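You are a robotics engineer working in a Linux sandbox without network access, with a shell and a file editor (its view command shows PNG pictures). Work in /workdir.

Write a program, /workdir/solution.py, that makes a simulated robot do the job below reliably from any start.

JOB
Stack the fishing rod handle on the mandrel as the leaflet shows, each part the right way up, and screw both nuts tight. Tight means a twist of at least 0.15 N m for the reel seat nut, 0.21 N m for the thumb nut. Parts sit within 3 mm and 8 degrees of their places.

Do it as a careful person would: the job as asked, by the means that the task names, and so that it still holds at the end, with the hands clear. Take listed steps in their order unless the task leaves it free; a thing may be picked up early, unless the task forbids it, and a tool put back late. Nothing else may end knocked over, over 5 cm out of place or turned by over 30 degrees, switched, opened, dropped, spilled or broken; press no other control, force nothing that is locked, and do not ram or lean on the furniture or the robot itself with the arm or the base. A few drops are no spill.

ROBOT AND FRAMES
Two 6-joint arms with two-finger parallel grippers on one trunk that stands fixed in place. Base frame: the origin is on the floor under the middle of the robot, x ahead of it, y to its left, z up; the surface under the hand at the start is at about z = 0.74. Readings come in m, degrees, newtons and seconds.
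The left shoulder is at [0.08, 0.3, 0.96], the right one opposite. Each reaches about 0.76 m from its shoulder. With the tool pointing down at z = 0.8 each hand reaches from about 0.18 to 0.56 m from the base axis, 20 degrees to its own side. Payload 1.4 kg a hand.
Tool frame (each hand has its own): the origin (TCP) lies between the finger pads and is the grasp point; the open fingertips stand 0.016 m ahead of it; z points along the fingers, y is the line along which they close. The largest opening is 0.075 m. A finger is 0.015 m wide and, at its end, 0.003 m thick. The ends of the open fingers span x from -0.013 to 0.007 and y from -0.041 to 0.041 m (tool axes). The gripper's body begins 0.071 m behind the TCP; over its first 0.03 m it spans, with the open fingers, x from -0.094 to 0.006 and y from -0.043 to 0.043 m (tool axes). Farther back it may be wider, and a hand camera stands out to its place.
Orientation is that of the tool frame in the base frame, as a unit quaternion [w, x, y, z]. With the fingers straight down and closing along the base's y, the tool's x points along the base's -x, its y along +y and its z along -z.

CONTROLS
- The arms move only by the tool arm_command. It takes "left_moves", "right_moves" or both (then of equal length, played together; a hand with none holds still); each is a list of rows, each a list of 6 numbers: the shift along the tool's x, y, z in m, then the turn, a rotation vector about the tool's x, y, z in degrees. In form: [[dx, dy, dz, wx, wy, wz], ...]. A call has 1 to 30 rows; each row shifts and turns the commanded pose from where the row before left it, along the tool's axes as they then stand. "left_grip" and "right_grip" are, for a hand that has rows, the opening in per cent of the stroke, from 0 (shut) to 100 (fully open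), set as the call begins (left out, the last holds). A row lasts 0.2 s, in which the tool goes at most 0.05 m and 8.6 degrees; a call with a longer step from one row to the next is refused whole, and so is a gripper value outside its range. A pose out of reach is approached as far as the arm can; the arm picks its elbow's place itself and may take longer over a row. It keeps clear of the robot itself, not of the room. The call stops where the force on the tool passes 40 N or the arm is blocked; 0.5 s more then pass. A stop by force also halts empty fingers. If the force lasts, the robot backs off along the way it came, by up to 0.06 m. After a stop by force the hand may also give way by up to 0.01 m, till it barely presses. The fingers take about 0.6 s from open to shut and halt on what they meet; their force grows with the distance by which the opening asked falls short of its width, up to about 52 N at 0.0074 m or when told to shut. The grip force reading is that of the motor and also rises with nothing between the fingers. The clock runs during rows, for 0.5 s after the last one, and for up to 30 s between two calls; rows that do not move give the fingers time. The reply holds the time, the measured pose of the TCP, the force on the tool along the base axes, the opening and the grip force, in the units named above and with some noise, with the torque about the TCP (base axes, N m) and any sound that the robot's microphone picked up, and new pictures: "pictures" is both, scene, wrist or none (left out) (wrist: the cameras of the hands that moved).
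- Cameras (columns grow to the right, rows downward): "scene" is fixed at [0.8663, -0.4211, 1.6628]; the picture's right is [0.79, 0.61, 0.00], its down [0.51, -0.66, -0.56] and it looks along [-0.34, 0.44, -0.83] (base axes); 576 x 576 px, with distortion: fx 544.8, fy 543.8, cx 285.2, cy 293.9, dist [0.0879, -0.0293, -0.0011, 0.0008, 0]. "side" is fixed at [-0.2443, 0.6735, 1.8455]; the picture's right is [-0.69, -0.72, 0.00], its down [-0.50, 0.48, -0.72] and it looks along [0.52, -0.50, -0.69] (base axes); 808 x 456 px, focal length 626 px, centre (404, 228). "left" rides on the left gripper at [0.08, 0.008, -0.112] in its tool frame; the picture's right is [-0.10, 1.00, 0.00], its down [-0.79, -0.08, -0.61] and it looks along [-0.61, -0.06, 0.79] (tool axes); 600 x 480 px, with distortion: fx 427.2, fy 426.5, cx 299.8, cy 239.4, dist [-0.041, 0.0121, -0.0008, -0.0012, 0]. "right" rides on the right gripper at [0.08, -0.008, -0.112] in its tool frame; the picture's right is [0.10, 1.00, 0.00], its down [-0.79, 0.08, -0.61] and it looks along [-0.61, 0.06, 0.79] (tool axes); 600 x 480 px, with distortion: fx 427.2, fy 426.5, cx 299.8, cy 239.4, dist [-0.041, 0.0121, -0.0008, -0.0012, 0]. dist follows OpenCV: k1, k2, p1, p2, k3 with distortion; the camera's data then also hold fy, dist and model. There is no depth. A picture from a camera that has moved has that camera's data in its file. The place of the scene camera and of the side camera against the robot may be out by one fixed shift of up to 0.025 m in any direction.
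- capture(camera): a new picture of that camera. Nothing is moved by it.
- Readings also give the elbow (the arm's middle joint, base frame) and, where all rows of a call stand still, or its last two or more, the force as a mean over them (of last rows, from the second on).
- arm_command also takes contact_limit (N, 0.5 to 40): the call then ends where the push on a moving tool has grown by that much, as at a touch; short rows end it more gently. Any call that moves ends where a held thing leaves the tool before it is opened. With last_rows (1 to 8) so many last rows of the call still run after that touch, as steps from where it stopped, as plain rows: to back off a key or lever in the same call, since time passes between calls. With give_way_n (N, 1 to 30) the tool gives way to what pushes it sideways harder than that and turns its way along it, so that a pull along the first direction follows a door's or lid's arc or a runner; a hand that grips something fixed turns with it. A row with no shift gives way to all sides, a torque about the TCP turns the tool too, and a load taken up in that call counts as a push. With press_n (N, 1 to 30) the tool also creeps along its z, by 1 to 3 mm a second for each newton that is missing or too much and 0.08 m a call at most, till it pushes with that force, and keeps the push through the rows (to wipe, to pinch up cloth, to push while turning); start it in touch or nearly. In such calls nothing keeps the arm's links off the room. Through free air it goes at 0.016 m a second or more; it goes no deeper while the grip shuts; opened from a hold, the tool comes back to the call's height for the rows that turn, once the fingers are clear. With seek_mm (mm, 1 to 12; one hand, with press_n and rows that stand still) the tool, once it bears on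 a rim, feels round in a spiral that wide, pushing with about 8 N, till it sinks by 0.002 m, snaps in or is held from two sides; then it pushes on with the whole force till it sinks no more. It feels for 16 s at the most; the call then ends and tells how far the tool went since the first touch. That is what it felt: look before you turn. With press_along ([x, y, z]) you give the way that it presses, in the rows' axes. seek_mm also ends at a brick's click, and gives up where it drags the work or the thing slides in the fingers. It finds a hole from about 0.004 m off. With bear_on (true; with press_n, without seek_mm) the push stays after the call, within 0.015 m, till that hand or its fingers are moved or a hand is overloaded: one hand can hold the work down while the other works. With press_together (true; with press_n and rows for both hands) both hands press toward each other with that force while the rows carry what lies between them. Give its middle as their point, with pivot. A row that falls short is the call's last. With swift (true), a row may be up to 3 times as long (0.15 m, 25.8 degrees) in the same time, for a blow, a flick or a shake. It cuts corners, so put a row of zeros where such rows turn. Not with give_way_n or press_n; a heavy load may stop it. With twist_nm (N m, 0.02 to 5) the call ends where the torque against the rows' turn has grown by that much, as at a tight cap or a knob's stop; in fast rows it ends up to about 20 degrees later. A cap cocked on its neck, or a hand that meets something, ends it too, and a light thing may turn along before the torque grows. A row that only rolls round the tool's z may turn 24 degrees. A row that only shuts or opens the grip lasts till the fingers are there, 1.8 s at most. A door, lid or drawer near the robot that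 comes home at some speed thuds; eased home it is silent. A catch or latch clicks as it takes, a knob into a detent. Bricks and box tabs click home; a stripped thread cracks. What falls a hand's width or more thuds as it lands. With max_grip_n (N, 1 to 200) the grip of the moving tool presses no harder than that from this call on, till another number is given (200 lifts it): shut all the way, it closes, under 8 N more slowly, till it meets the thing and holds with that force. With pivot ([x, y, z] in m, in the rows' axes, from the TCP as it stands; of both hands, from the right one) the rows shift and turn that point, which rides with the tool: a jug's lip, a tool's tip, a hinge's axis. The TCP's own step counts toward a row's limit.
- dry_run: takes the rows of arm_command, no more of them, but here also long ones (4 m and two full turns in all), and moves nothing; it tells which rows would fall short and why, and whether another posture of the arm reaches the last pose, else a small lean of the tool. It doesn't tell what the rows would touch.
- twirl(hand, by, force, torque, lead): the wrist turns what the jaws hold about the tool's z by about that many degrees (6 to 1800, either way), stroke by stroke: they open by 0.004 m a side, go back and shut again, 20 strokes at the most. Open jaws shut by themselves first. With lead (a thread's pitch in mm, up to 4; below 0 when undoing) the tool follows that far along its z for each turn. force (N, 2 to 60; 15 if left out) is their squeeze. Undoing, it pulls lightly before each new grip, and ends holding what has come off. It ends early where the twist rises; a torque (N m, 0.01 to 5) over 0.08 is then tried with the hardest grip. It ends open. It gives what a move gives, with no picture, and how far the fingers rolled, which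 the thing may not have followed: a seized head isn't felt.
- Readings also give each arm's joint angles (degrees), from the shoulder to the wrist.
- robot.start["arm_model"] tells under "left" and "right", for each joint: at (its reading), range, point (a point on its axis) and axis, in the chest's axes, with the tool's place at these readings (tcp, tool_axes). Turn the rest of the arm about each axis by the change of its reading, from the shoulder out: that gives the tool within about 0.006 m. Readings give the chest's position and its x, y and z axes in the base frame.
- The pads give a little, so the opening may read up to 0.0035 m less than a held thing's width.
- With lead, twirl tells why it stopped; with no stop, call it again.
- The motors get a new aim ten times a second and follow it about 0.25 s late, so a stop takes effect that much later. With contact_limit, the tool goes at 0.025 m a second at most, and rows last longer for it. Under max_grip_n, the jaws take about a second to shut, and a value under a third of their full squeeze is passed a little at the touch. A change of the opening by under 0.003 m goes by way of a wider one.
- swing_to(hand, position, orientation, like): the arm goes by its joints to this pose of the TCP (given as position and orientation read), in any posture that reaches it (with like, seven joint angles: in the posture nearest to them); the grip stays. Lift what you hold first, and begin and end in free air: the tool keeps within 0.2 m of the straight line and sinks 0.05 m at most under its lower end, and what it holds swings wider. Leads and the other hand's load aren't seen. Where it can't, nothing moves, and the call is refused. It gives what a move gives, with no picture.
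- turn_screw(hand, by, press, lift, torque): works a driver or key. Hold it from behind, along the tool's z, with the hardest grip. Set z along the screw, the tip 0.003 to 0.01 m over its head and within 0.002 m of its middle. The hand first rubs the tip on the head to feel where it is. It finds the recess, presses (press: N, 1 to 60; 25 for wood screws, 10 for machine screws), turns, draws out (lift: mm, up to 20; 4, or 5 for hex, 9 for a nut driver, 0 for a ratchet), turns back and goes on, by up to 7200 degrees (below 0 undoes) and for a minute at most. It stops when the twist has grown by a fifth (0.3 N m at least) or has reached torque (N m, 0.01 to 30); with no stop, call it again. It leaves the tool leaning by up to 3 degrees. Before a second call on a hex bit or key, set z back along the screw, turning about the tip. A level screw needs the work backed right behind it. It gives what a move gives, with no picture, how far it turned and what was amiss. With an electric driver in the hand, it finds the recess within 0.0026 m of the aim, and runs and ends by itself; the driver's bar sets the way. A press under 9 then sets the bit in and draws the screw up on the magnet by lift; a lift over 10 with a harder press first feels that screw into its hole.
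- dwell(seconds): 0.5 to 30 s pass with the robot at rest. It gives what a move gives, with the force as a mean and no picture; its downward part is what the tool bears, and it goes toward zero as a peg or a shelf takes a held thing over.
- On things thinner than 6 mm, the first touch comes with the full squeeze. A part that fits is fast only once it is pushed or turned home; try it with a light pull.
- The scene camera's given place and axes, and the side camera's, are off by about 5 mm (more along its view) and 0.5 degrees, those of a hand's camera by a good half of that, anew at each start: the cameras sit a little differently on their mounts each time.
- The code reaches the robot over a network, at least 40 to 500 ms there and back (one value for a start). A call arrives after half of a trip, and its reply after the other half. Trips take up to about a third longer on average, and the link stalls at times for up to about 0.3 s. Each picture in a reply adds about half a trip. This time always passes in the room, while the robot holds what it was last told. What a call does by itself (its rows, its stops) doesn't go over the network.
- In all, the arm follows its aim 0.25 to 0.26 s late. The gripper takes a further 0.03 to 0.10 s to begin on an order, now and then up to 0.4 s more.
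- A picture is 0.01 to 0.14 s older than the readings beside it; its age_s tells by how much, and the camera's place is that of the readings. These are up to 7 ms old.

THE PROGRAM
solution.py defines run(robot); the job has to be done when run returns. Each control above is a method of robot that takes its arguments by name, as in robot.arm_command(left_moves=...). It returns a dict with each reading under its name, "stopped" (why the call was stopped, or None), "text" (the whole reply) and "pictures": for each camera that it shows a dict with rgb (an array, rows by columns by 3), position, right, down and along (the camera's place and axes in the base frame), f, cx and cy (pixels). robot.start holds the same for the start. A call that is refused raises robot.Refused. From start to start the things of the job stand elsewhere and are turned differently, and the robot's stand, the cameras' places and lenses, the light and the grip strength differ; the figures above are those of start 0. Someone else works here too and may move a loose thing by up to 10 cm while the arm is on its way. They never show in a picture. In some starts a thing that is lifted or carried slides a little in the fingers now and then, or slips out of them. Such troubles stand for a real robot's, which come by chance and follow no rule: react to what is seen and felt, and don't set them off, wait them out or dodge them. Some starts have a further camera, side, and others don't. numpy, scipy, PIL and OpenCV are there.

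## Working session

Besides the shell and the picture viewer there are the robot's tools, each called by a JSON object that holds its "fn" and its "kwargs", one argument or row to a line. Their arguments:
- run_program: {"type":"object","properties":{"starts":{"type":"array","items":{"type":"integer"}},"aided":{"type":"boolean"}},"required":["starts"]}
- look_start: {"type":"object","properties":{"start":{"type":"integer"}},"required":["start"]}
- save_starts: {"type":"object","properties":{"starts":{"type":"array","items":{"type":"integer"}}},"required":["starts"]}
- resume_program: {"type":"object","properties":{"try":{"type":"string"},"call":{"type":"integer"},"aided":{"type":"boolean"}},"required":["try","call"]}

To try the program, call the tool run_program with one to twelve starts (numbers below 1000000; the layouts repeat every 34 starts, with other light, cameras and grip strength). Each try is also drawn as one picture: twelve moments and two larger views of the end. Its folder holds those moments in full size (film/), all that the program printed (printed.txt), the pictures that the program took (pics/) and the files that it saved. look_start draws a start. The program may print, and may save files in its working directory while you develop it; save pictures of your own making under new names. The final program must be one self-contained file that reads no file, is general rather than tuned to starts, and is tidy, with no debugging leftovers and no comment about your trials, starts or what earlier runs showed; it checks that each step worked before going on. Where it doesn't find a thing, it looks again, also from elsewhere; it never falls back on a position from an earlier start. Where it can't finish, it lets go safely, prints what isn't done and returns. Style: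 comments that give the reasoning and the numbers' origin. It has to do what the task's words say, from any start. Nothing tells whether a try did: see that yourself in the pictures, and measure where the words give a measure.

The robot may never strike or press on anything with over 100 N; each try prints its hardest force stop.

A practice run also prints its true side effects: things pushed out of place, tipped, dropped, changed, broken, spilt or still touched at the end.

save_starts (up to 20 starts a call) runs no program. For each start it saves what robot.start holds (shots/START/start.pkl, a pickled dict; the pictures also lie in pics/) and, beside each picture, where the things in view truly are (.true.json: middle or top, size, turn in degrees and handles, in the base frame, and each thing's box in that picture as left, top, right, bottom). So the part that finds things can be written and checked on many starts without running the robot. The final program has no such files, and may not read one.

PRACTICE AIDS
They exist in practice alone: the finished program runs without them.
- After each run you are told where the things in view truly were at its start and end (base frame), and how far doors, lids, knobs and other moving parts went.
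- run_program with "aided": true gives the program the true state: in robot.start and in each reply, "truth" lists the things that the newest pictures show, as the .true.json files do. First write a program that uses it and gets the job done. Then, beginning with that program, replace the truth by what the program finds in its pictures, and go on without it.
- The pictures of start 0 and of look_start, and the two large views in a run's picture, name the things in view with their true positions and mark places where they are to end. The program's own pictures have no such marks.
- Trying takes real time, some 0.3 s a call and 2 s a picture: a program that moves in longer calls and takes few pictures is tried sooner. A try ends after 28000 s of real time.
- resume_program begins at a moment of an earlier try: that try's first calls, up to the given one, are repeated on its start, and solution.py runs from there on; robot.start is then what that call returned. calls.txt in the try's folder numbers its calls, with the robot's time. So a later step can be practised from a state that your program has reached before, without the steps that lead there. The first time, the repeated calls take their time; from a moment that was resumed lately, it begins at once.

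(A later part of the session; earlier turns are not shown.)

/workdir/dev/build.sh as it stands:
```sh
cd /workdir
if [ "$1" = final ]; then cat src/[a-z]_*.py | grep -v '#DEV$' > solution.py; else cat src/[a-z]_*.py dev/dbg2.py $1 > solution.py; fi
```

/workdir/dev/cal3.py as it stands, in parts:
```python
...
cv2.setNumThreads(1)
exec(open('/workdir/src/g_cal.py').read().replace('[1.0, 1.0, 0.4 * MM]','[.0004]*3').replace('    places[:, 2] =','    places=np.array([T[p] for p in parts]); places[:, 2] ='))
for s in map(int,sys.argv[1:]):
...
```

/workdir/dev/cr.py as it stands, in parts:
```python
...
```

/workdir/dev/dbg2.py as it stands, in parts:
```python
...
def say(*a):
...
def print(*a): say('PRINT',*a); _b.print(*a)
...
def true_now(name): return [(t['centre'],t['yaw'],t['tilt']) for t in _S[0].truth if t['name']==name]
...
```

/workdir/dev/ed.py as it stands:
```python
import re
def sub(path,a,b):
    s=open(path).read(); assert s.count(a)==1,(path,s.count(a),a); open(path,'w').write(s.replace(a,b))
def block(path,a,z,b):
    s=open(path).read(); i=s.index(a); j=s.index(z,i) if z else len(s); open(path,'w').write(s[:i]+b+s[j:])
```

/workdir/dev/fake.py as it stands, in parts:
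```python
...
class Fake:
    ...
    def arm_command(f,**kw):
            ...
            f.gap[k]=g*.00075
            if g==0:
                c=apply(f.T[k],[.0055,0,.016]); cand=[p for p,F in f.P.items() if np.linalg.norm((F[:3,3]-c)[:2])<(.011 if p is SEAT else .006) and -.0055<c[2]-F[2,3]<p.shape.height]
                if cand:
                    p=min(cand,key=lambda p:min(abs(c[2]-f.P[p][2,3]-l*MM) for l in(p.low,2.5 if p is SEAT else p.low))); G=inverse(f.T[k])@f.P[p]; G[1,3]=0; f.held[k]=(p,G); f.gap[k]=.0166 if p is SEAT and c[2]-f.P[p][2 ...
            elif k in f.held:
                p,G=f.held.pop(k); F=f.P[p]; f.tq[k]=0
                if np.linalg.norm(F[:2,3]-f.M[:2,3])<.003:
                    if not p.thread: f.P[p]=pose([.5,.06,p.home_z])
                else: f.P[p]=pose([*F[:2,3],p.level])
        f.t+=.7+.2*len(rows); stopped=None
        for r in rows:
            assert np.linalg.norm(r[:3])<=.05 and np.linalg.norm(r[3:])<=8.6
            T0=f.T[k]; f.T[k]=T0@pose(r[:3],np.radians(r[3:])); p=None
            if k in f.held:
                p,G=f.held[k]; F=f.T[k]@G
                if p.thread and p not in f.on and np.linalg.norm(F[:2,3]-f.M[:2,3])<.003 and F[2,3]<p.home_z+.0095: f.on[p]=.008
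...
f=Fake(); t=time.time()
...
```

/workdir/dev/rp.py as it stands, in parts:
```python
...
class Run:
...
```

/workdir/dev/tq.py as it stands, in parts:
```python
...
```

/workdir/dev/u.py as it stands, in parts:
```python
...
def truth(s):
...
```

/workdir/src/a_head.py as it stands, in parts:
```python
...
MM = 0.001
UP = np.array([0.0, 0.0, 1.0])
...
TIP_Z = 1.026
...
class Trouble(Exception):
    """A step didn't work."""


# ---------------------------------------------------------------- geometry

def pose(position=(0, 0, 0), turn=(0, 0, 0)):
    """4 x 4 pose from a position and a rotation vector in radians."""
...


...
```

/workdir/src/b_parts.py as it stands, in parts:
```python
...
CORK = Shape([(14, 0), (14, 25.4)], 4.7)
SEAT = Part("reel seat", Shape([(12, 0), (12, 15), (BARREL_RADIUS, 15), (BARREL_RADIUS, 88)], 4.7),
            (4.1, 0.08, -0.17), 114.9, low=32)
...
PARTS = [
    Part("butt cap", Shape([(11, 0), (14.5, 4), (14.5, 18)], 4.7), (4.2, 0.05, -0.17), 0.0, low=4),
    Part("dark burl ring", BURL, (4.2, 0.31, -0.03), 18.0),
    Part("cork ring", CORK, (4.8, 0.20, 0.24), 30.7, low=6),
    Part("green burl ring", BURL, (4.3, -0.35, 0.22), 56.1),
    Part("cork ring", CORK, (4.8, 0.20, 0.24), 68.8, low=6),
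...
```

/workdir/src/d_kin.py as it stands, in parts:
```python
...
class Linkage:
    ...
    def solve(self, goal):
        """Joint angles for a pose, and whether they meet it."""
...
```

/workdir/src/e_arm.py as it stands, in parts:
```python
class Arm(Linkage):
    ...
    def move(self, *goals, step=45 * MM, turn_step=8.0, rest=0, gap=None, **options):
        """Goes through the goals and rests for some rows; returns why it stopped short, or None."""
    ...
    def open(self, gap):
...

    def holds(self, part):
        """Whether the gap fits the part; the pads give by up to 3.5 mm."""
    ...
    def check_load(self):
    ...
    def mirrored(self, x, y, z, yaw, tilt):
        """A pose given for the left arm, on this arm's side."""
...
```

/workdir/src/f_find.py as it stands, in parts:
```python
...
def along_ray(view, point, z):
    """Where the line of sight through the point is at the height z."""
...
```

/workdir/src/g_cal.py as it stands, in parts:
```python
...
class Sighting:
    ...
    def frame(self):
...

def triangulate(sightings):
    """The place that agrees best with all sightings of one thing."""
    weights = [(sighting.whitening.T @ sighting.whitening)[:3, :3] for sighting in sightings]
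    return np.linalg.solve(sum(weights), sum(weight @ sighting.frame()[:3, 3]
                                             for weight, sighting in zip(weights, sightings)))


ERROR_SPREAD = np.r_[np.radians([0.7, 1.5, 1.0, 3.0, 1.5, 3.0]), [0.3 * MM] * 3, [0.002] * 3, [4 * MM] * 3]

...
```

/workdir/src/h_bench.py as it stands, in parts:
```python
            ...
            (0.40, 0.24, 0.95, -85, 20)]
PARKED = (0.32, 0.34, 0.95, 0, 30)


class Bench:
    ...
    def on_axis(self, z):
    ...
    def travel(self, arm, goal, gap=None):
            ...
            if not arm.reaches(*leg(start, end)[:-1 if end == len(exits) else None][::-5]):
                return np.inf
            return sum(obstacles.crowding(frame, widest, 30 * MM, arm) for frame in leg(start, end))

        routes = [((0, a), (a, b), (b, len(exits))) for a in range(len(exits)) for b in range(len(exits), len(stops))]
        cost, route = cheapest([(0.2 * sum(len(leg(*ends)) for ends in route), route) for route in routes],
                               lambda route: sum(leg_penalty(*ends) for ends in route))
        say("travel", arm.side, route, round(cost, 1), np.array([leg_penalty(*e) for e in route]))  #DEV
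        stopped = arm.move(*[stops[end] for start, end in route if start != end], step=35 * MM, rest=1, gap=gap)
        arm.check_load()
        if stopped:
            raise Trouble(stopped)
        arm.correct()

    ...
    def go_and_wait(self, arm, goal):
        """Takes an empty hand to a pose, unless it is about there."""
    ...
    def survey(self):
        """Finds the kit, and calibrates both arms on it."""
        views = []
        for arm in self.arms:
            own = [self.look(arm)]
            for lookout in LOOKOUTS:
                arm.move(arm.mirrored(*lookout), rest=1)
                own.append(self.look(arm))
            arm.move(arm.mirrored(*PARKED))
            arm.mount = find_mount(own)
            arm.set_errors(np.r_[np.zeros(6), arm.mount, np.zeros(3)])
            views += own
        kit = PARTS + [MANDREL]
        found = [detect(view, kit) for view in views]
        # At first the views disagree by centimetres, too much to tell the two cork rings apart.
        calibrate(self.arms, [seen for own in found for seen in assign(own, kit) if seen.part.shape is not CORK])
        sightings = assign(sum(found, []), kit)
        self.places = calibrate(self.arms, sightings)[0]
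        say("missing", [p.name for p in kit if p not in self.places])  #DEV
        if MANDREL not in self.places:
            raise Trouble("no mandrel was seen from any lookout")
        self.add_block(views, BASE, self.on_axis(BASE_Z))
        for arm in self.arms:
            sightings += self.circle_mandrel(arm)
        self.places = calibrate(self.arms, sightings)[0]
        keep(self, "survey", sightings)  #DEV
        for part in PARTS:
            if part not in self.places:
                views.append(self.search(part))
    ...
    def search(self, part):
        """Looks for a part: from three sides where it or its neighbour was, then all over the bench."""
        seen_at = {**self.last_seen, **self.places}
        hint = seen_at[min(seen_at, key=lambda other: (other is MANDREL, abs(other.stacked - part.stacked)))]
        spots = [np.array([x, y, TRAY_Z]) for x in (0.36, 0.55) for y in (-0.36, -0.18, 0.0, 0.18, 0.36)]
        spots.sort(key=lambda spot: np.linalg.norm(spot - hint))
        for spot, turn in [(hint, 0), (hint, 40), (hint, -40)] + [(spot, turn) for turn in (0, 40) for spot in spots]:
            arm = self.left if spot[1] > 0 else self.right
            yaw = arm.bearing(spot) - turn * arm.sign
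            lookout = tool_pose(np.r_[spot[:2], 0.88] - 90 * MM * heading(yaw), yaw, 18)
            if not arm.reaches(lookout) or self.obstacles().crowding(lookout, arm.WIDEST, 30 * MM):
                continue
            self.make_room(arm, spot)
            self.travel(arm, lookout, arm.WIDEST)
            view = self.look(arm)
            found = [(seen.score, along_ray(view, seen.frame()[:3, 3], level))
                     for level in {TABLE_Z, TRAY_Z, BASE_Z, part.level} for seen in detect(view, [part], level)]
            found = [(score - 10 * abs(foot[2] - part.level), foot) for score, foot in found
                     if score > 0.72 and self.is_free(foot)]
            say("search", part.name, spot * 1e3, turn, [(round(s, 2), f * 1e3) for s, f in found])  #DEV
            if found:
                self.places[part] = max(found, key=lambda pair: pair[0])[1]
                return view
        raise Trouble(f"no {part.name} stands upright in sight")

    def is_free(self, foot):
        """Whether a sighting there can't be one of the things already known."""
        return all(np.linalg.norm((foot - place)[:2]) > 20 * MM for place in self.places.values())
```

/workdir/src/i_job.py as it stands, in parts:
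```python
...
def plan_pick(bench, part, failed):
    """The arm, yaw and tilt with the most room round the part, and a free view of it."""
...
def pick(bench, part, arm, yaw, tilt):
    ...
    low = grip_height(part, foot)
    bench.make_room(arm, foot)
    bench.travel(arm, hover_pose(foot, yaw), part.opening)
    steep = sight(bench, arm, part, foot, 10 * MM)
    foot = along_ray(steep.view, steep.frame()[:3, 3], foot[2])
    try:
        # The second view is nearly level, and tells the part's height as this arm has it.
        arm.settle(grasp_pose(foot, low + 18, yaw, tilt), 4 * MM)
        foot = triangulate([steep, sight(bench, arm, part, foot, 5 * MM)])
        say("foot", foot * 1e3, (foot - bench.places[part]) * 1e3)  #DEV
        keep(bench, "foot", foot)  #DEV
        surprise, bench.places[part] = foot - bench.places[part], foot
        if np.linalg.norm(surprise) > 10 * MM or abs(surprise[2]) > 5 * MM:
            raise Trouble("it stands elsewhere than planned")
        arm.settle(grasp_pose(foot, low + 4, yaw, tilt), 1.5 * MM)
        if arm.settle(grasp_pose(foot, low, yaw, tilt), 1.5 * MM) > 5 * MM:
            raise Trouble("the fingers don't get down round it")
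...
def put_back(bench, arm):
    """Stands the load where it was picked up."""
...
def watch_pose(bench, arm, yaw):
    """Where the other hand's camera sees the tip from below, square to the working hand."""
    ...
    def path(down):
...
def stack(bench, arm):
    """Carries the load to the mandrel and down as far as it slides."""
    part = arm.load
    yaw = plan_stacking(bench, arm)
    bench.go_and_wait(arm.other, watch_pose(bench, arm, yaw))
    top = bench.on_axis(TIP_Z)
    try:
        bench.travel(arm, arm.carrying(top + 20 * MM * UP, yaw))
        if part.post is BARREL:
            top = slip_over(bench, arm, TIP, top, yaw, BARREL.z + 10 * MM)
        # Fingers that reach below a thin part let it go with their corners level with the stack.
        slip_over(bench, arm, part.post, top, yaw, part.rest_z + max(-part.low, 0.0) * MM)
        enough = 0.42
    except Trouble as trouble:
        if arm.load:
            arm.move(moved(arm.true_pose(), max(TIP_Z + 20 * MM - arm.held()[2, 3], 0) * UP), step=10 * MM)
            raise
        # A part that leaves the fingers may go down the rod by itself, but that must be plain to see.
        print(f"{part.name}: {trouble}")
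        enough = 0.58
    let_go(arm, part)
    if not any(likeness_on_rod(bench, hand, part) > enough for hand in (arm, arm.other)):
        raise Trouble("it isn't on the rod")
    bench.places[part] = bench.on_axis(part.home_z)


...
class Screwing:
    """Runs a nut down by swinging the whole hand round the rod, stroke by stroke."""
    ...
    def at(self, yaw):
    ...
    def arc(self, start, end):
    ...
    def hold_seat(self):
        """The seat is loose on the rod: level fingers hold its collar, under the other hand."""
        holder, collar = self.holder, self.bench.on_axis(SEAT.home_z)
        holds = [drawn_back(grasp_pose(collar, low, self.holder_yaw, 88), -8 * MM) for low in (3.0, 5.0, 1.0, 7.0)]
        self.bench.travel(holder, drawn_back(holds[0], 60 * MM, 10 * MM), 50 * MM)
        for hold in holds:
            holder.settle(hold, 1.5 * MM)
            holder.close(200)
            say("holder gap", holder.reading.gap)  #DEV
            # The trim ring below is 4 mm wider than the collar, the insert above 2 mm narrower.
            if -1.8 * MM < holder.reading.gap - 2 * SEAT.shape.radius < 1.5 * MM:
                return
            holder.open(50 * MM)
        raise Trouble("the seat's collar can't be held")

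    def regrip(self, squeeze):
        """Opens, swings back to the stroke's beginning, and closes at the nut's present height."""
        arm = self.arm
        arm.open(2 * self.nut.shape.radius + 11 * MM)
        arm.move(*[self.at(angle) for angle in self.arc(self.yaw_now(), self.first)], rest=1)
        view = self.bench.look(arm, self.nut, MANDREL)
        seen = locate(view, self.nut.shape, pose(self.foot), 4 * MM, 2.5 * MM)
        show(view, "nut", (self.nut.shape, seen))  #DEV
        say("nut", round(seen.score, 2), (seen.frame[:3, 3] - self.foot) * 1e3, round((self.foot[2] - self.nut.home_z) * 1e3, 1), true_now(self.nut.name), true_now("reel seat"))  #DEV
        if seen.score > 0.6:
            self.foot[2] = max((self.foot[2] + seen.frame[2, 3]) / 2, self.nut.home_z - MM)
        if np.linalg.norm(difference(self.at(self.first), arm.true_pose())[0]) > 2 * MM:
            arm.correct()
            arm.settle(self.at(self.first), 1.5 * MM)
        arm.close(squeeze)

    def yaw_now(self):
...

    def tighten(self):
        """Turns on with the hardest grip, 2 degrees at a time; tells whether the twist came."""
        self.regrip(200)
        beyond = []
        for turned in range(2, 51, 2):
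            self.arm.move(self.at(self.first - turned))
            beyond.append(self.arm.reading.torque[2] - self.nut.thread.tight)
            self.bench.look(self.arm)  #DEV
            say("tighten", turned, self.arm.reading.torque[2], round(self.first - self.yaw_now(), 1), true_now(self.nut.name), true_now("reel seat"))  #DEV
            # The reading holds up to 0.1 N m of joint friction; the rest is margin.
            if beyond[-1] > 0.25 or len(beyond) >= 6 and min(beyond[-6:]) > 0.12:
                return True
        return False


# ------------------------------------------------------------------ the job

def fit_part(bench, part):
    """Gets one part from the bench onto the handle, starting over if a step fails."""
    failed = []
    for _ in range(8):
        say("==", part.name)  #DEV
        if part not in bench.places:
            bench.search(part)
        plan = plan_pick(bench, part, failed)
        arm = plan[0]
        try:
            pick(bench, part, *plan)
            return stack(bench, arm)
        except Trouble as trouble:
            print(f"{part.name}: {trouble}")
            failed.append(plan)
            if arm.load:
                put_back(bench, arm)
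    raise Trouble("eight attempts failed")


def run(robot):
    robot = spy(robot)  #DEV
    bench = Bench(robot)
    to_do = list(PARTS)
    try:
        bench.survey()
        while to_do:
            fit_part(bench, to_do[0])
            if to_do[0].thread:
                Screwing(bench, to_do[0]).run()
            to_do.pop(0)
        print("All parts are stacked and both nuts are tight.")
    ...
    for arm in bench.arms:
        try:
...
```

```bash
cd /workdir && grep -n "#618 arm t898" -B42 -A8 runs/017_start1/out.txt | cut -c1-190 | grep -v "^[0-9]*-  #" | head -40; python3 - <<'E'
import sys; sys.path.insert(0,'/workdir/dev')
from rp import *
r=Run('017_1')
print([(n,round(r.L[n][2]['left_finger_gap']*1e3,1)) for n in range(500,640,5) if 'left_finger_gap' in r.L[n][2]])
print([(n,(np.array(r.L[n][2]['left_position'])*1e3).round(0).tolist()) for n in range(520,640,15) if 'left_finger_gap' in r.L[n][2]])
E
python3 dev/tq.py 020_20 020_19| cut -c1-120
```

```text
933-stroke 83 0.03 None
937-nut 0.78 [ 2.8  1.6 -0.2] 2.5 [([0.5, 0.06, 0.956], 73.0, 0)]
940-stroke 84 0.06 None
944-nut 0.81 [ 3.  -1.4  0.2] 1.8 [([0.5, 0.06, 0.955], -12.0, 0)]
947-stroke 53 -0.1 stopped in row 9 (right hand): the torque grew by the amount asked; the commanded pose is now the measured one
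951-nut 0.73 [ 2.6 -1.  -0. ] 1.5 [([0.5, 0.06, 0.955], -66.0, 0)]
954-tighten 2 0.03
956-tighten 4 0.1
958-tighten 6 0.16
960-tighten 8 0.15
962-tighten 10 0.15
964-tighten 12 0.06
966-tighten 14 0.12
968-tighten 16 0.22
970-tighten 18 0.14
972-tighten 20 0.0
973:  #618 arm t898/2370 R1 [494.8  52.9 971.4] F[-2.1 -1.   0.4] Tz-0.01 g24.3/56 stopped in row 1 (left hand): the held thing left the tool; the commanded pose is now the measured one
974-tighten 22 -0.01
976-tighten 24 0.02
978-tighten 26 -0.01
980-tighten 28 0.01
[(505, 74.8), (510, 74.8), (515, 74.8), (520, 74.8), (525, 74.8), (530, 49.7), (580, 21.9), (585, 21.9), (590, 21.9), (595, 21.9), (600, 21.9), (605, 21.6), (610, 21.6), (615, 20.8), (620, 0.0), (625, 0.0)]
[(520, [431.0, 146.0, 977.0]), (580, [493.0, 74.0, 893.0]), (595, [493.0, 75.0, 893.0]), (610, [493.0, 76.0, 894.0]), (625, [496.0, 84.0, 891.0])]
020_20
  reel  546 l 1084 F [ 2. -1.  1.] Tz 0.09 rod 0.09 j [-0.55  0.09  0.04] holder -0.08 -0.09
  reel  548 l 1085 F [ 2. -2.  1.] Tz 0.16 rod 0.17 j [-0.68 -0.01  0.12] holder -0.15 -0.16
  reel  550 l 1087 F [ 1. -2.  1.] Tz 0.15 rod 0.16 j [-0.55 -0.23  0.24] holder -0.11 -0.12
  reel  552 l 1087 F [ 1. -2. -1.] Tz 0.24 rod 0.24 j [-0.26  0.05  0.18] holder -0.19 -0.20
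  reel  554 l 1087 F [ 1. -1.  2.] Tz 0.13 rod 0.13 j [-0.51  0.06  0.11] holder -0.12 -0.12
  reel  556 l 1087 F [ 2. -1. -0.] Tz 0.25 rod 0.25 j [-0.51  0.09  0.25] holder -0.22 -0.23
  reel  558 l 1088 F [-1. -2.  0.] Tz 0.35 rod 0.36 j [-0.19  0.06  0.21] holder -0.33 -0.34
  reel  560 l 1088 F [ 1. -1. -0.] Tz 0.25 rod 0.25 j [-0.42 -0.01  0.3 ] holder -0.22 -0.23
  reel  562 l 1088 F [ 2. -2.  1.] Tz 0.18 rod 0.18 j [-0.72 -0.02  0.2 ] holder -0.17 -0.17
  reel  564 l 1088 F [-1. -1.  0.] Tz 0.17 rod 0.18 j [-0.05 -0.08  0.17] holder -0.14 -0.15
  reel  566 l 1088 F [ 2. -1. -1.] Tz 0.15 rod 0.14 j [-0.29  0.17  0.12] holder -0.08 -0.08
  reel  568 l 1089 F [-1.  1. -0.] Tz 0.07 rod 0.07 j [0.18 0.02 0.06] holder -0.08 -0.08
  reel  570 l 1089 F [ 1. -2.  1.] Tz 0.18 rod 0.18 j [-0.36 -0.1   0.23] holder -0.14 -0.15
  reel  572 l 1089 F [ 0. -1.  1.] Tz 0.22 rod 0.22 j [-0.25 -0.06  0.31] holder -0.18 -0.18
  reel  574 l 1090 F [-1.  0. -1.] Tz 0.29 rod 0.30 j [0.31 0.12 0.25] holder -0.25 -0.26
  reel  576 l 1090 F [-0. -2. -2.] Tz 0.29 rod 0.30 j [ 0.17 -0.06  0.33] holder -0.28 -0.29
  reel  578 l 1091 F [ 1. -2. -1.] Tz 0.38 rod 0.38 j [-0.23  0.02  0.41] holder -0.32 -0.33
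  reel  580 l 1092 F [ 2. -2.  1.] Tz 0.41 rod 0.40 j [-0.65  0.19  0.31] holder -0.37 -0.38
  thumb 848 l 2267 F [ 4. -6.  1.] Tz 0.81 rod 0.85 j [-1.15  0.01  0.57] 
020_19
  reel  466 l 1080 F [ 0. -1.  1.] Tz 0.14 rod 0.15 j [-0.39 -0.05  0.17] holder -0.11 -0.12
  reel  468 l 1082 F [-1.  1.  0.] Tz 0.13 rod 0.13 j [0.07 0.19 0.05] holder -0.16 -0.16
  reel  470 l 1084 F [ 1. -1.  1.] Tz 0.15 rod 0.15 j [-0.43  0.04  0.13] holder -0.10 -0.10
  reel  472 l 1086 F [ 1. -1.  2.] Tz 0.19 rod 0.19 j [-0.49  0.11  0.14] holder -0.13 -0.14
  reel  474 l 1088 F [-0. -1.  2.] Tz 0.23 rod 0.24 j [-0.46  0.04  0.2 ] holder -0.20 -0.21
  reel  476 l 1089 F [ 1. -1.  1.] Tz 0.20 rod 0.20 j [-0.37  0.04  0.2 ] holder -0.19 -0.20
  reel  478 l 1090 F [ 0. -1.  2.] Tz 0.20 rod 0.21 j [-0.47 -0.02  0.18] holder -0.22 -0.23
  reel  480 l 1090 F [ 1. -1.  0.] Tz 0.22 rod 0.22 j [-0.24  0.03  0.23] holder -0.20 -0.21
  reel  482 l 1091 F [ 0. -1.  1.] Tz 0.26 rod 0.26 j [-0.25  0.01  0.29] holder -0.20 -0.22
  reel  484 l 1091 F [ 1. -1. -0.] Tz 0.21 rod 0.21 j [-0.17  0.11  0.21] holder -0.21 -0.22
  reel  486 l 1091 F [-1. -0. -0.] Tz 0.17 rod 0.17 j [0.05 0.   0.19] holder -0.19 -0.20
  reel  488 l 1091 F [-1. -0. -0.] Tz 0.27 rod 0.28 j [ 0.15 -0.02  0.29] holder -0.24 -0.25
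  reel  490 l 1092 F [ 0. -0.  0.] Tz 0.28 rod 0.28 j [-0.14  0.11  0.24] holder -0.27 -0.28
  reel  492 l 1094 F [-0. -1. -0.] Tz 0.35 rod 0.35 j [0.08 0.13 0.3 ] holder -0.34 -0.35
  reel  494 l 1094 F [-1. -1.  1.] Tz 0.33 rod 0.34 j [-0.06 -0.01  0.33] holder -0.29 -0.31
  reel  496 l 1094 F [-1. -0.  0.] Tz 0.32 rod 0.33 j [0.03 0.03 0.33] holder -0.23 -0.25
  reel  498 l 1095 F [ 2. -2.  0.] Tz 0.48 rod 0.47 j [-0.61  0.25  0.32] holder -0.44 -0.45
  thumb 726 l 2265 F [ 2. -4.  3.] Tz 0.46 rod 0.50 j [-0.76  0.02  0.2 ] 
  thumb 728 l 2265 F [ 3. -5. -0.] Tz 0.34 rod 0.38 j [-0.94 -0.25  0.37] 
  thumb 730 l 2265 F [ 2. -2.  0.] Tz 0.18 rod 0.20 j [-0.49 -0.13  0.17] 
  thumb 732 l 2265 F [ 2. -2.  1.] Tz 0.30 rod 0.32 j [-0.56  0.07  0.2 ] 
  thumb 734 l 2265 F [ 2. -2.  1.] Tz 0.36 rod 0.38 j [-0.53 -0.02  0.26] 
  thumb 736 l 2265 F [ 2. -2.  0.] Tz 0.49 rod 0.51 j [-0.49  0.09  0.36] 
```

```bash
cd /workdir && python3 - <<'E'
import sys; sys.path.insert(0,'dev')
from ed import *
# 1: loss handling
sub('src/h_bench.py','''step=35 * MM, rest=1, gap=gap)
        arm.check_load()
''','''step=35 * MM, rest=CALM, gap=gap)
        for hand in self.arms:
            hand.check_load()
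''')
sub('src/h_bench.py','arm.move(arm.mirrored(*lookout), rest=1)','arm.move(arm.mirrored(*lookout), rest=CALM)')
sub('src/h_bench.py','''PARKED = (0.32, 0.34, 0.95, 0, 30)
''','''PARKED = (0.32, 0.34, 0.95, 0, 30)
CALM = 3  # still rows after a fast move: the arm trails by 0.26 s, and a picture is up to 0.14 s old
''')
sub('src/i_job.py','''    bench.go_and_wait(arm.other, watch_pose(bench, arm, yaw))
    top = bench.on_axis(TIP_Z)
    try:
''','''    top = bench.on_axis(TIP_Z)
    try:
        bench.go_and_wait(arm.other, watch_pose(bench, arm, yaw))
''')
sub('src/a_head.py','''    """A step didn't work."""
''','''    """A step didn't work."""


class Lost(Trouble):
    """A thing wasn't found anywhere, so that trying again is of no use."""
''')
sub('src/h_bench.py','raise Trouble(f"no {part.name} stands','raise Lost(f"no {part.name} stands')
sub('src/h_bench.py','raise Trouble("no mandrel','raise Lost("no mandrel')
block('src/i_job.py','def fit_part','def run(robot)','''def fit_part(bench, part):
    """Gets one part from the bench onto the handle, starting over if a step fails."""
    tried = []
    for _ in range(10):
        say("==", part.name)  #DEV
        try:
            for arm in bench.arms:
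                if arm.load:
                    put_back(bench, arm)
            if part not in bench.places:
                bench.search(part)
            tried.append(plan_pick(bench, part, tried))
            pick(bench, part, *tried[-1])
            return stack(bench, tried[-1][0])
        except Lost:
            raise
        except Trouble as trouble:
            print(f"{part.name}: {trouble}")
    raise Trouble("ten attempts failed")


''')
# 2: tighten
block('src/i_job.py','    def tighten','# ------------------------------------------------------------------ the job','''    def tighten(self):
        """Turns on with the hardest grip, 1.5 degrees at a time; tells whether the twist came and stayed."""
        self.regrip(200)
        turned, beyond = 0.0, [0.0]
        while turned < 50:
            # The reading holds up to 0.1 N m of joint friction; as much again is margin.
            turned += 1.5 * (beyond[-1] < 0.2)
            self.arm.move(self.at(self.first - turned))
            beyond.append(self.arm.reading.torque[2] - self.nut.thread.tight)
            say("tighten", turned, self.arm.reading.torque[2], round(self.first - self.yaw_now(), 1), true_now(self.nut.name), true_now("reel seat"))  #DEV
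            # The second case is that of pads that creep round before the full margin is reached.
            if min(beyond[-3:]) >= 0.2 or min(beyond[-8:]) > 0.12:
                return True
        return False


''')
# holder check
sub('src/i_job.py','''            # The trim ring below is 4 mm wider than the collar, the insert above 2 mm narrower.
            if -1.8 * MM < holder.reading.gap - 2 * SEAT.shape.radius < 1.5 * MM:
                return
''','''            # The trim ring below is 4 mm wider than the collar, the insert above 2 mm narrower.
            if -1.8 * MM < holder.reading.gap - 2 * SEAT.shape.radius < 1.5 * MM:
                return
''')
sub('src/i_job.py','''        arm = self.arm
        arm.open(2 * self.nut.shape.radius + 11 * MM)
        arm.move(*[self.at(angle) for angle in self.arc(self.yaw_now(), self.first)], rest=1)
''','''        arm = self.arm
        if self.holder and not self.holder.holds(SEAT):
            raise Trouble("the seat's collar left the fingers")
        arm.open(2 * self.nut.shape.radius + 11 * MM)
        arm.move(*[self.at(angle) for angle in self.arc(self.yaw_now(), self.first)], rest=CALM)
''')
sub('src/i_job.py','''            if to_do[0].thread:
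                Screwing(bench, to_do[0]).run()
''','''            if to_do[0].thread:
                screw_tight(bench, to_do[0])
''')
sub('src/i_job.py','''def run(robot):''','''def screw_tight(bench, nut):
    screwing = Screwing(bench, nut)
    for _ in range(3):
        try:
            return screwing.run()
        except Trouble as trouble:
            print(f"{nut.name}: {trouble}")
    raise Trouble("three attempts failed")


def run(robot):''')
# 4
block('src/g_cal.py','def triangulate','ERROR_SPREAD','''def triangulate(sightings, z):
    """The place that agrees best with all sightings of one thing, and within about 2 mm with z."""
    weights = [(sighting.whitening.T @ sighting.whitening)[:3, :3] for sighting in sightings]
    pulls = [weight @ sighting.frame()[:3, 3] for weight, sighting in zip(weights, sightings)]
    firmness = UP / (2 * MM) ** 2
    return np.linalg.solve(sum(weights) + np.diag(firmness), sum(pulls) + firmness * z)


''')
sub('src/i_job.py','foot, 5 * MM)])','foot, 5 * MM)], foot[2])')
E
sh dev/build.sh; export OMP_NUM_THREADS=1; (python3 dev/fake.py 5 md > /tmp/f1.txt 2>&1 &) ; python3 dev/fake.py 13 s 2>&1 | tail -5; sleep 5; tail -12 /tmp/f1.txt
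```

```text
cork ring: it isn't where it was
cork ring: it isn't where it was
cork ring: it isn't where it was
Stopped: ten attempts failed. Not done: cork ring, green burl ring, cork ring, red burl ring, trim ring, reel seat, wooden insert, sliding hood, cushion ring, reel seat nut, tapered foregrip, winding check, clamp washer, thumb nut.
13 t 354 cpu 152 calls 273 ['cork ring', 'green burl ring', 'red burl ring', 'trim ring', 'reel seat', 'wooden insert', 'sliding hood', 'cushion ring', 'reel seat nut', 'tapered foregrip', 'winding check', 'clamp washer', 'thumb nut'] {}
dark burl ring: it isn't where it was
red burl ring: it isn't where it was
red burl ring: it left the fingers
red burl ring: it isn't on the rod
sliding hood: it isn't where it was
cushion ring: it left the fingers
cushion ring: it stands elsewhere than planned
winding check: it isn't where it was
thumb nut: it left the fingers
thumb nut: it isn't on the rod
All parts are stacked and both nuts are tight.
5 t 967 cpu 73 calls 684 [] {('rod', 'butt cap'): 2.8, ('block', 'cushion ring'): 0.8, ('block', 'thumb nut'): 1.9}
```

```bash
cd /workdir && grep -v "^  #\|^travel" /tmp/fake13/out.txt | cut -c1-200 | sed -n '1,2p;24,50p'; python3 - <<'E'
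import sys; sys.path.insert(0,'/workdir/dev')
from u import *
for t in truth(13): print(t['name'],t['centre'])
E
```

```text
missing []
== butt cap
slide 222.7 244.0 244.0 0 [-0. -0.]
home dark burl ring 0.8 [-0.4  0.2 -2.1] 0.0
== cork ring
plan left 6 0 52 0.0
sight 0.99 0.0 [-0.2 -0.  -0. ]
sight 0.97 0.0 [ 1.7  0.1 -2.2]
foot [568.4 351.8 746.9] [ 2.2  0.1 -2.1]
measure [84.7 87.6 95.2 60.3 76.5] [ 0.   0.   0.4 -0.2] [-1.2  0.7 -0.2] [-0.   0.2  0. ]
slide -3.0 7.0 231.3 0 [-0.  0.]
slide 7.0 14.0 231.3 0 [-0.   0.1]
slide 14.0 56.1 231.3 0 [-0.  0.]
slide 56.1 224.6 231.3 0 [0. 0.]
slide 224.6 231.3 231.3 0 [0.1 0. ]
home cork ring 0.2 [-1.3  0.8 -1.7] 2.57
home cork ring 0.22 [-0.9 -0.8 -1.5] 2.57
PRINT cork ring: it isn't on the rod
== cork ring
search cork ring [568.4 351.8 746.9] 0 []
search cork ring [568.4 351.8 746.9] 40 []
search cork ring [568.4 351.8 746.9] -40 []
search cork ring [550. 360. 749.] 0 []
search cork ring [550. 180. 749.] 0 []
search cork ring [360. 360. 749.] 0 [(np.float64(0.86), array([545. , 289.4, 760. ]))]
plan left -7 -6 52 2.47
sight 0.65 0.0 [ 6.4  1.3 -2.7]
sight 0.47 0.0 [ 4.   0.  -7.3]
PRINT cork ring: it isn't where it was
butt cap [0.57, 0.223, 0.758]
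dark burl ring [0.659, 0.354, 0.755]
cork ring [0.569, 0.288, 0.762]
green burl ring [0.66, 0.224, 0.755]
cork ring [0.569, 0.353, 0.762]
red burl ring [0.659, 0.289, 0.755]
trim ring [0.4, -0.217, 0.753]
reel seat [0.493, -0.277, 0.793]
wooden insert [0.572, 0.144, 0.759]
sliding hood [0.403, -0.282, 0.755]
cushion ring [0.454, -0.149, 0.759]
tapered foregrip [0.614, 0.288, 0.764]
winding check [0.445, -0.215, 0.753]
clamp washer [0.397, -0.152, 0.758]
reel seat nut [0.493, -0.212, 0.754]
thumb nut [0.462, -0.074, 0.747]
```

```bash
cd /workdir && python3 - <<'E'
import sys; sys.path.insert(0,'dev')
from ed import *
sub('src/h_bench.py','self.is_free(foot)]','self.is_new(view, foot)]')
block('src/h_bench.py','    def is_free',None,'''    def is_new(self, view, foot):
        """Whether what shows there can't be one of the things already known."""
        return all(np.linalg.norm(along_ray(view, foot, place[2]) - place) > 20 * MM for place in self.places.values())
''')
sub('dev/fake.py',"if not p.thread: f.P[p]=pose([.5,.06,p.home_z])","if not p.thread: f.P[p]=pose([.5,.06,p.home_z if p.shape is not CORK else PARTS[2+2*(f.P[PARTS[3]][2,3]>.8)].home_z])")
E
sh dev/build.sh; export OMP_NUM_THREADS=1; python3 dev/fake.py 13 s 2>&1 | tail -5
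```

```text
reel seat nut: it doesn't get tight
reel seat nut: the seat's collar can't be held
reel seat nut: the seat's collar can't be held
Stopped: three attempts failed. Not done: reel seat nut, tapered foregrip, winding check, clamp washer, thumb nut.
13 t 1033 cpu 68 calls 890 ['cork ring', 'cork ring', 'reel seat', 'reel seat nut', 'tapered foregrip', 'winding check', 'clamp washer', 'thumb nut'] {('rod', 'reel seat nut'): -3.9}
```

```bash
cd /workdir && sed -n '/== reel seat nut/,$p' /tmp/fake13/out.txt | cut -c1-150 | sed -n '30,75p'
```

```text
  #320 cap t0/60 left 
measure [86.6 87.9 67.4 92.5 74.9] [-0.   0.   0.9  0.7] [-0.2 -0.2  0. ] [ 0.2  0.2 -0. ]
  #321 arm t392/60 R1 [492.9  54.3 988.2] F[0 0 0] Tz0 g24.4/0 
  #322 arm t393/60 R4 [493.   54.3 978.1] F[0 0 0] Tz0 g24.4/0 
slide -3.0 7.0 9.0 0 [0. 0.]
  #323 arm t394/60 R1 [493.   54.3 978.1] F[0 0 0] Tz0 g40.4/0 
  #324 arm t396/60 R4 [ 462.    28.9 1003. ] F[0 0 0] Tz0 g40.4/0 
  #325 cap t0/60 right 
home reel seat nut 0.77 [-1.3 -1.1  2.4] 0.0
travel right ((0, 0), (0, 4), (4, 4)) 2.7 [0.  0.7 0. ]
  #326 arm t399/60 R10 [486.6  -7.  900.5] F[0 0 0] Tz0 g50.0/0 
  #327 arm t400/60 R6 [497.2  52.1 890.6] F[0 0 0] Tz0 g50.0/0 
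  #328 arm t401/60 R1 [497.2  52.1 890.6] F[0 0 0] Tz0 g24.0/0 
holder gap 0.024
travel left ((0, 0), (0, 4), (4, 4)) 4.2 [0.  2.8 0. ]
  #329 arm t404/61 L8 [ 450.6   70.3 1000.8] F[0 0 0] Tz0 g40.4/0 
  #330 arm t405/61 L4 [490.   62.8 976.2] F[0 0 0] Tz0 g40.4/0 
  #331 arm t406/61 L1 [490.   62.8 976.2] F[0 0 0] Tz0 g35.4/0 
  #332 arm t408/61 L4 [490.   62.8 976.2] F[0 0 0] Tz0 g35.4/0 
  #333 cap t0/61 left 
nut 0.68 [-0.3 -0.9  2.1] 9.0 [] []
  #334 arm t408/61 L1 [490.   62.8 976.2] F[0 0 0] Tz0 g24.4/0 
  #335 arm t411/61 L11 [496.4  70.9 973.6] F[0 0 0] Tz0 g24.4/0 
stroke 76 0.0 None
  #336 arm t412/61 L1 [496.4  70.9 973.6] F[0 0 0] Tz0 g35.4/0 
  #337 arm t416/61 L14 [490.   62.9 976.7] F[0 0 0] Tz0 g35.4/0 
  #338 cap t0/61 left 
nut 0.26 [-0.7 -4.4 -2.7] 9.5 [] []
  #339 arm t417/61 L1 [490.   62.9 976.7] F[0 0 0] Tz0 g16.6/0 
  #340 arm t420/61 L11 [496.3  70.9 973. ] F[0 0 0] Tz0 g16.6/0 
stroke 76 0.0 None
  #341 arm t420/61 L1 [496.3  70.9 973. ] F[0 0 0] Tz0 g35.4/0 
  #342 arm t424/61 L14 [490.   62.9 976.2] F[0 0 0] Tz0 g35.4/0 
  #343 cap t0/61 left 
nut 0.07 [-0.9 -4.   0.7] 8.9 [] []
  #344 arm t425/61 L1 [490.   62.9 976.2] F[0 0 0] Tz0 g0.0/0 
  #345 arm t428/61 L11 [496.4  70.9 972.5] F[0 0 0] Tz0 g0.0/0 
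stroke 76 0.0 None
  #346 arm t429/61 L1 [496.4  70.9 972.5] F[0 0 0] Tz0 g35.4/0 
  #347 arm t432/61 L14 [490.   62.8 975.6] F[0 0 0] Tz0 g35.4/0 
  #348 cap t0/61 left 
nut 0.08 [-0.9 -4.   0.6] 8.4 [] []
  #349 arm t433/61 L1 [490.   62.8 975.6] F[0 0 0] Tz0 g0.0/0 
  #350 arm t436/61 L11 [496.4  70.9 971.9] F[0 0 0] Tz0 g0.0/0 
stroke 76 0.0 None
  #351 arm t437/61 L1 [496.4  70.9 971.9] F[0 0 0] Tz0 g35.4/0 
```

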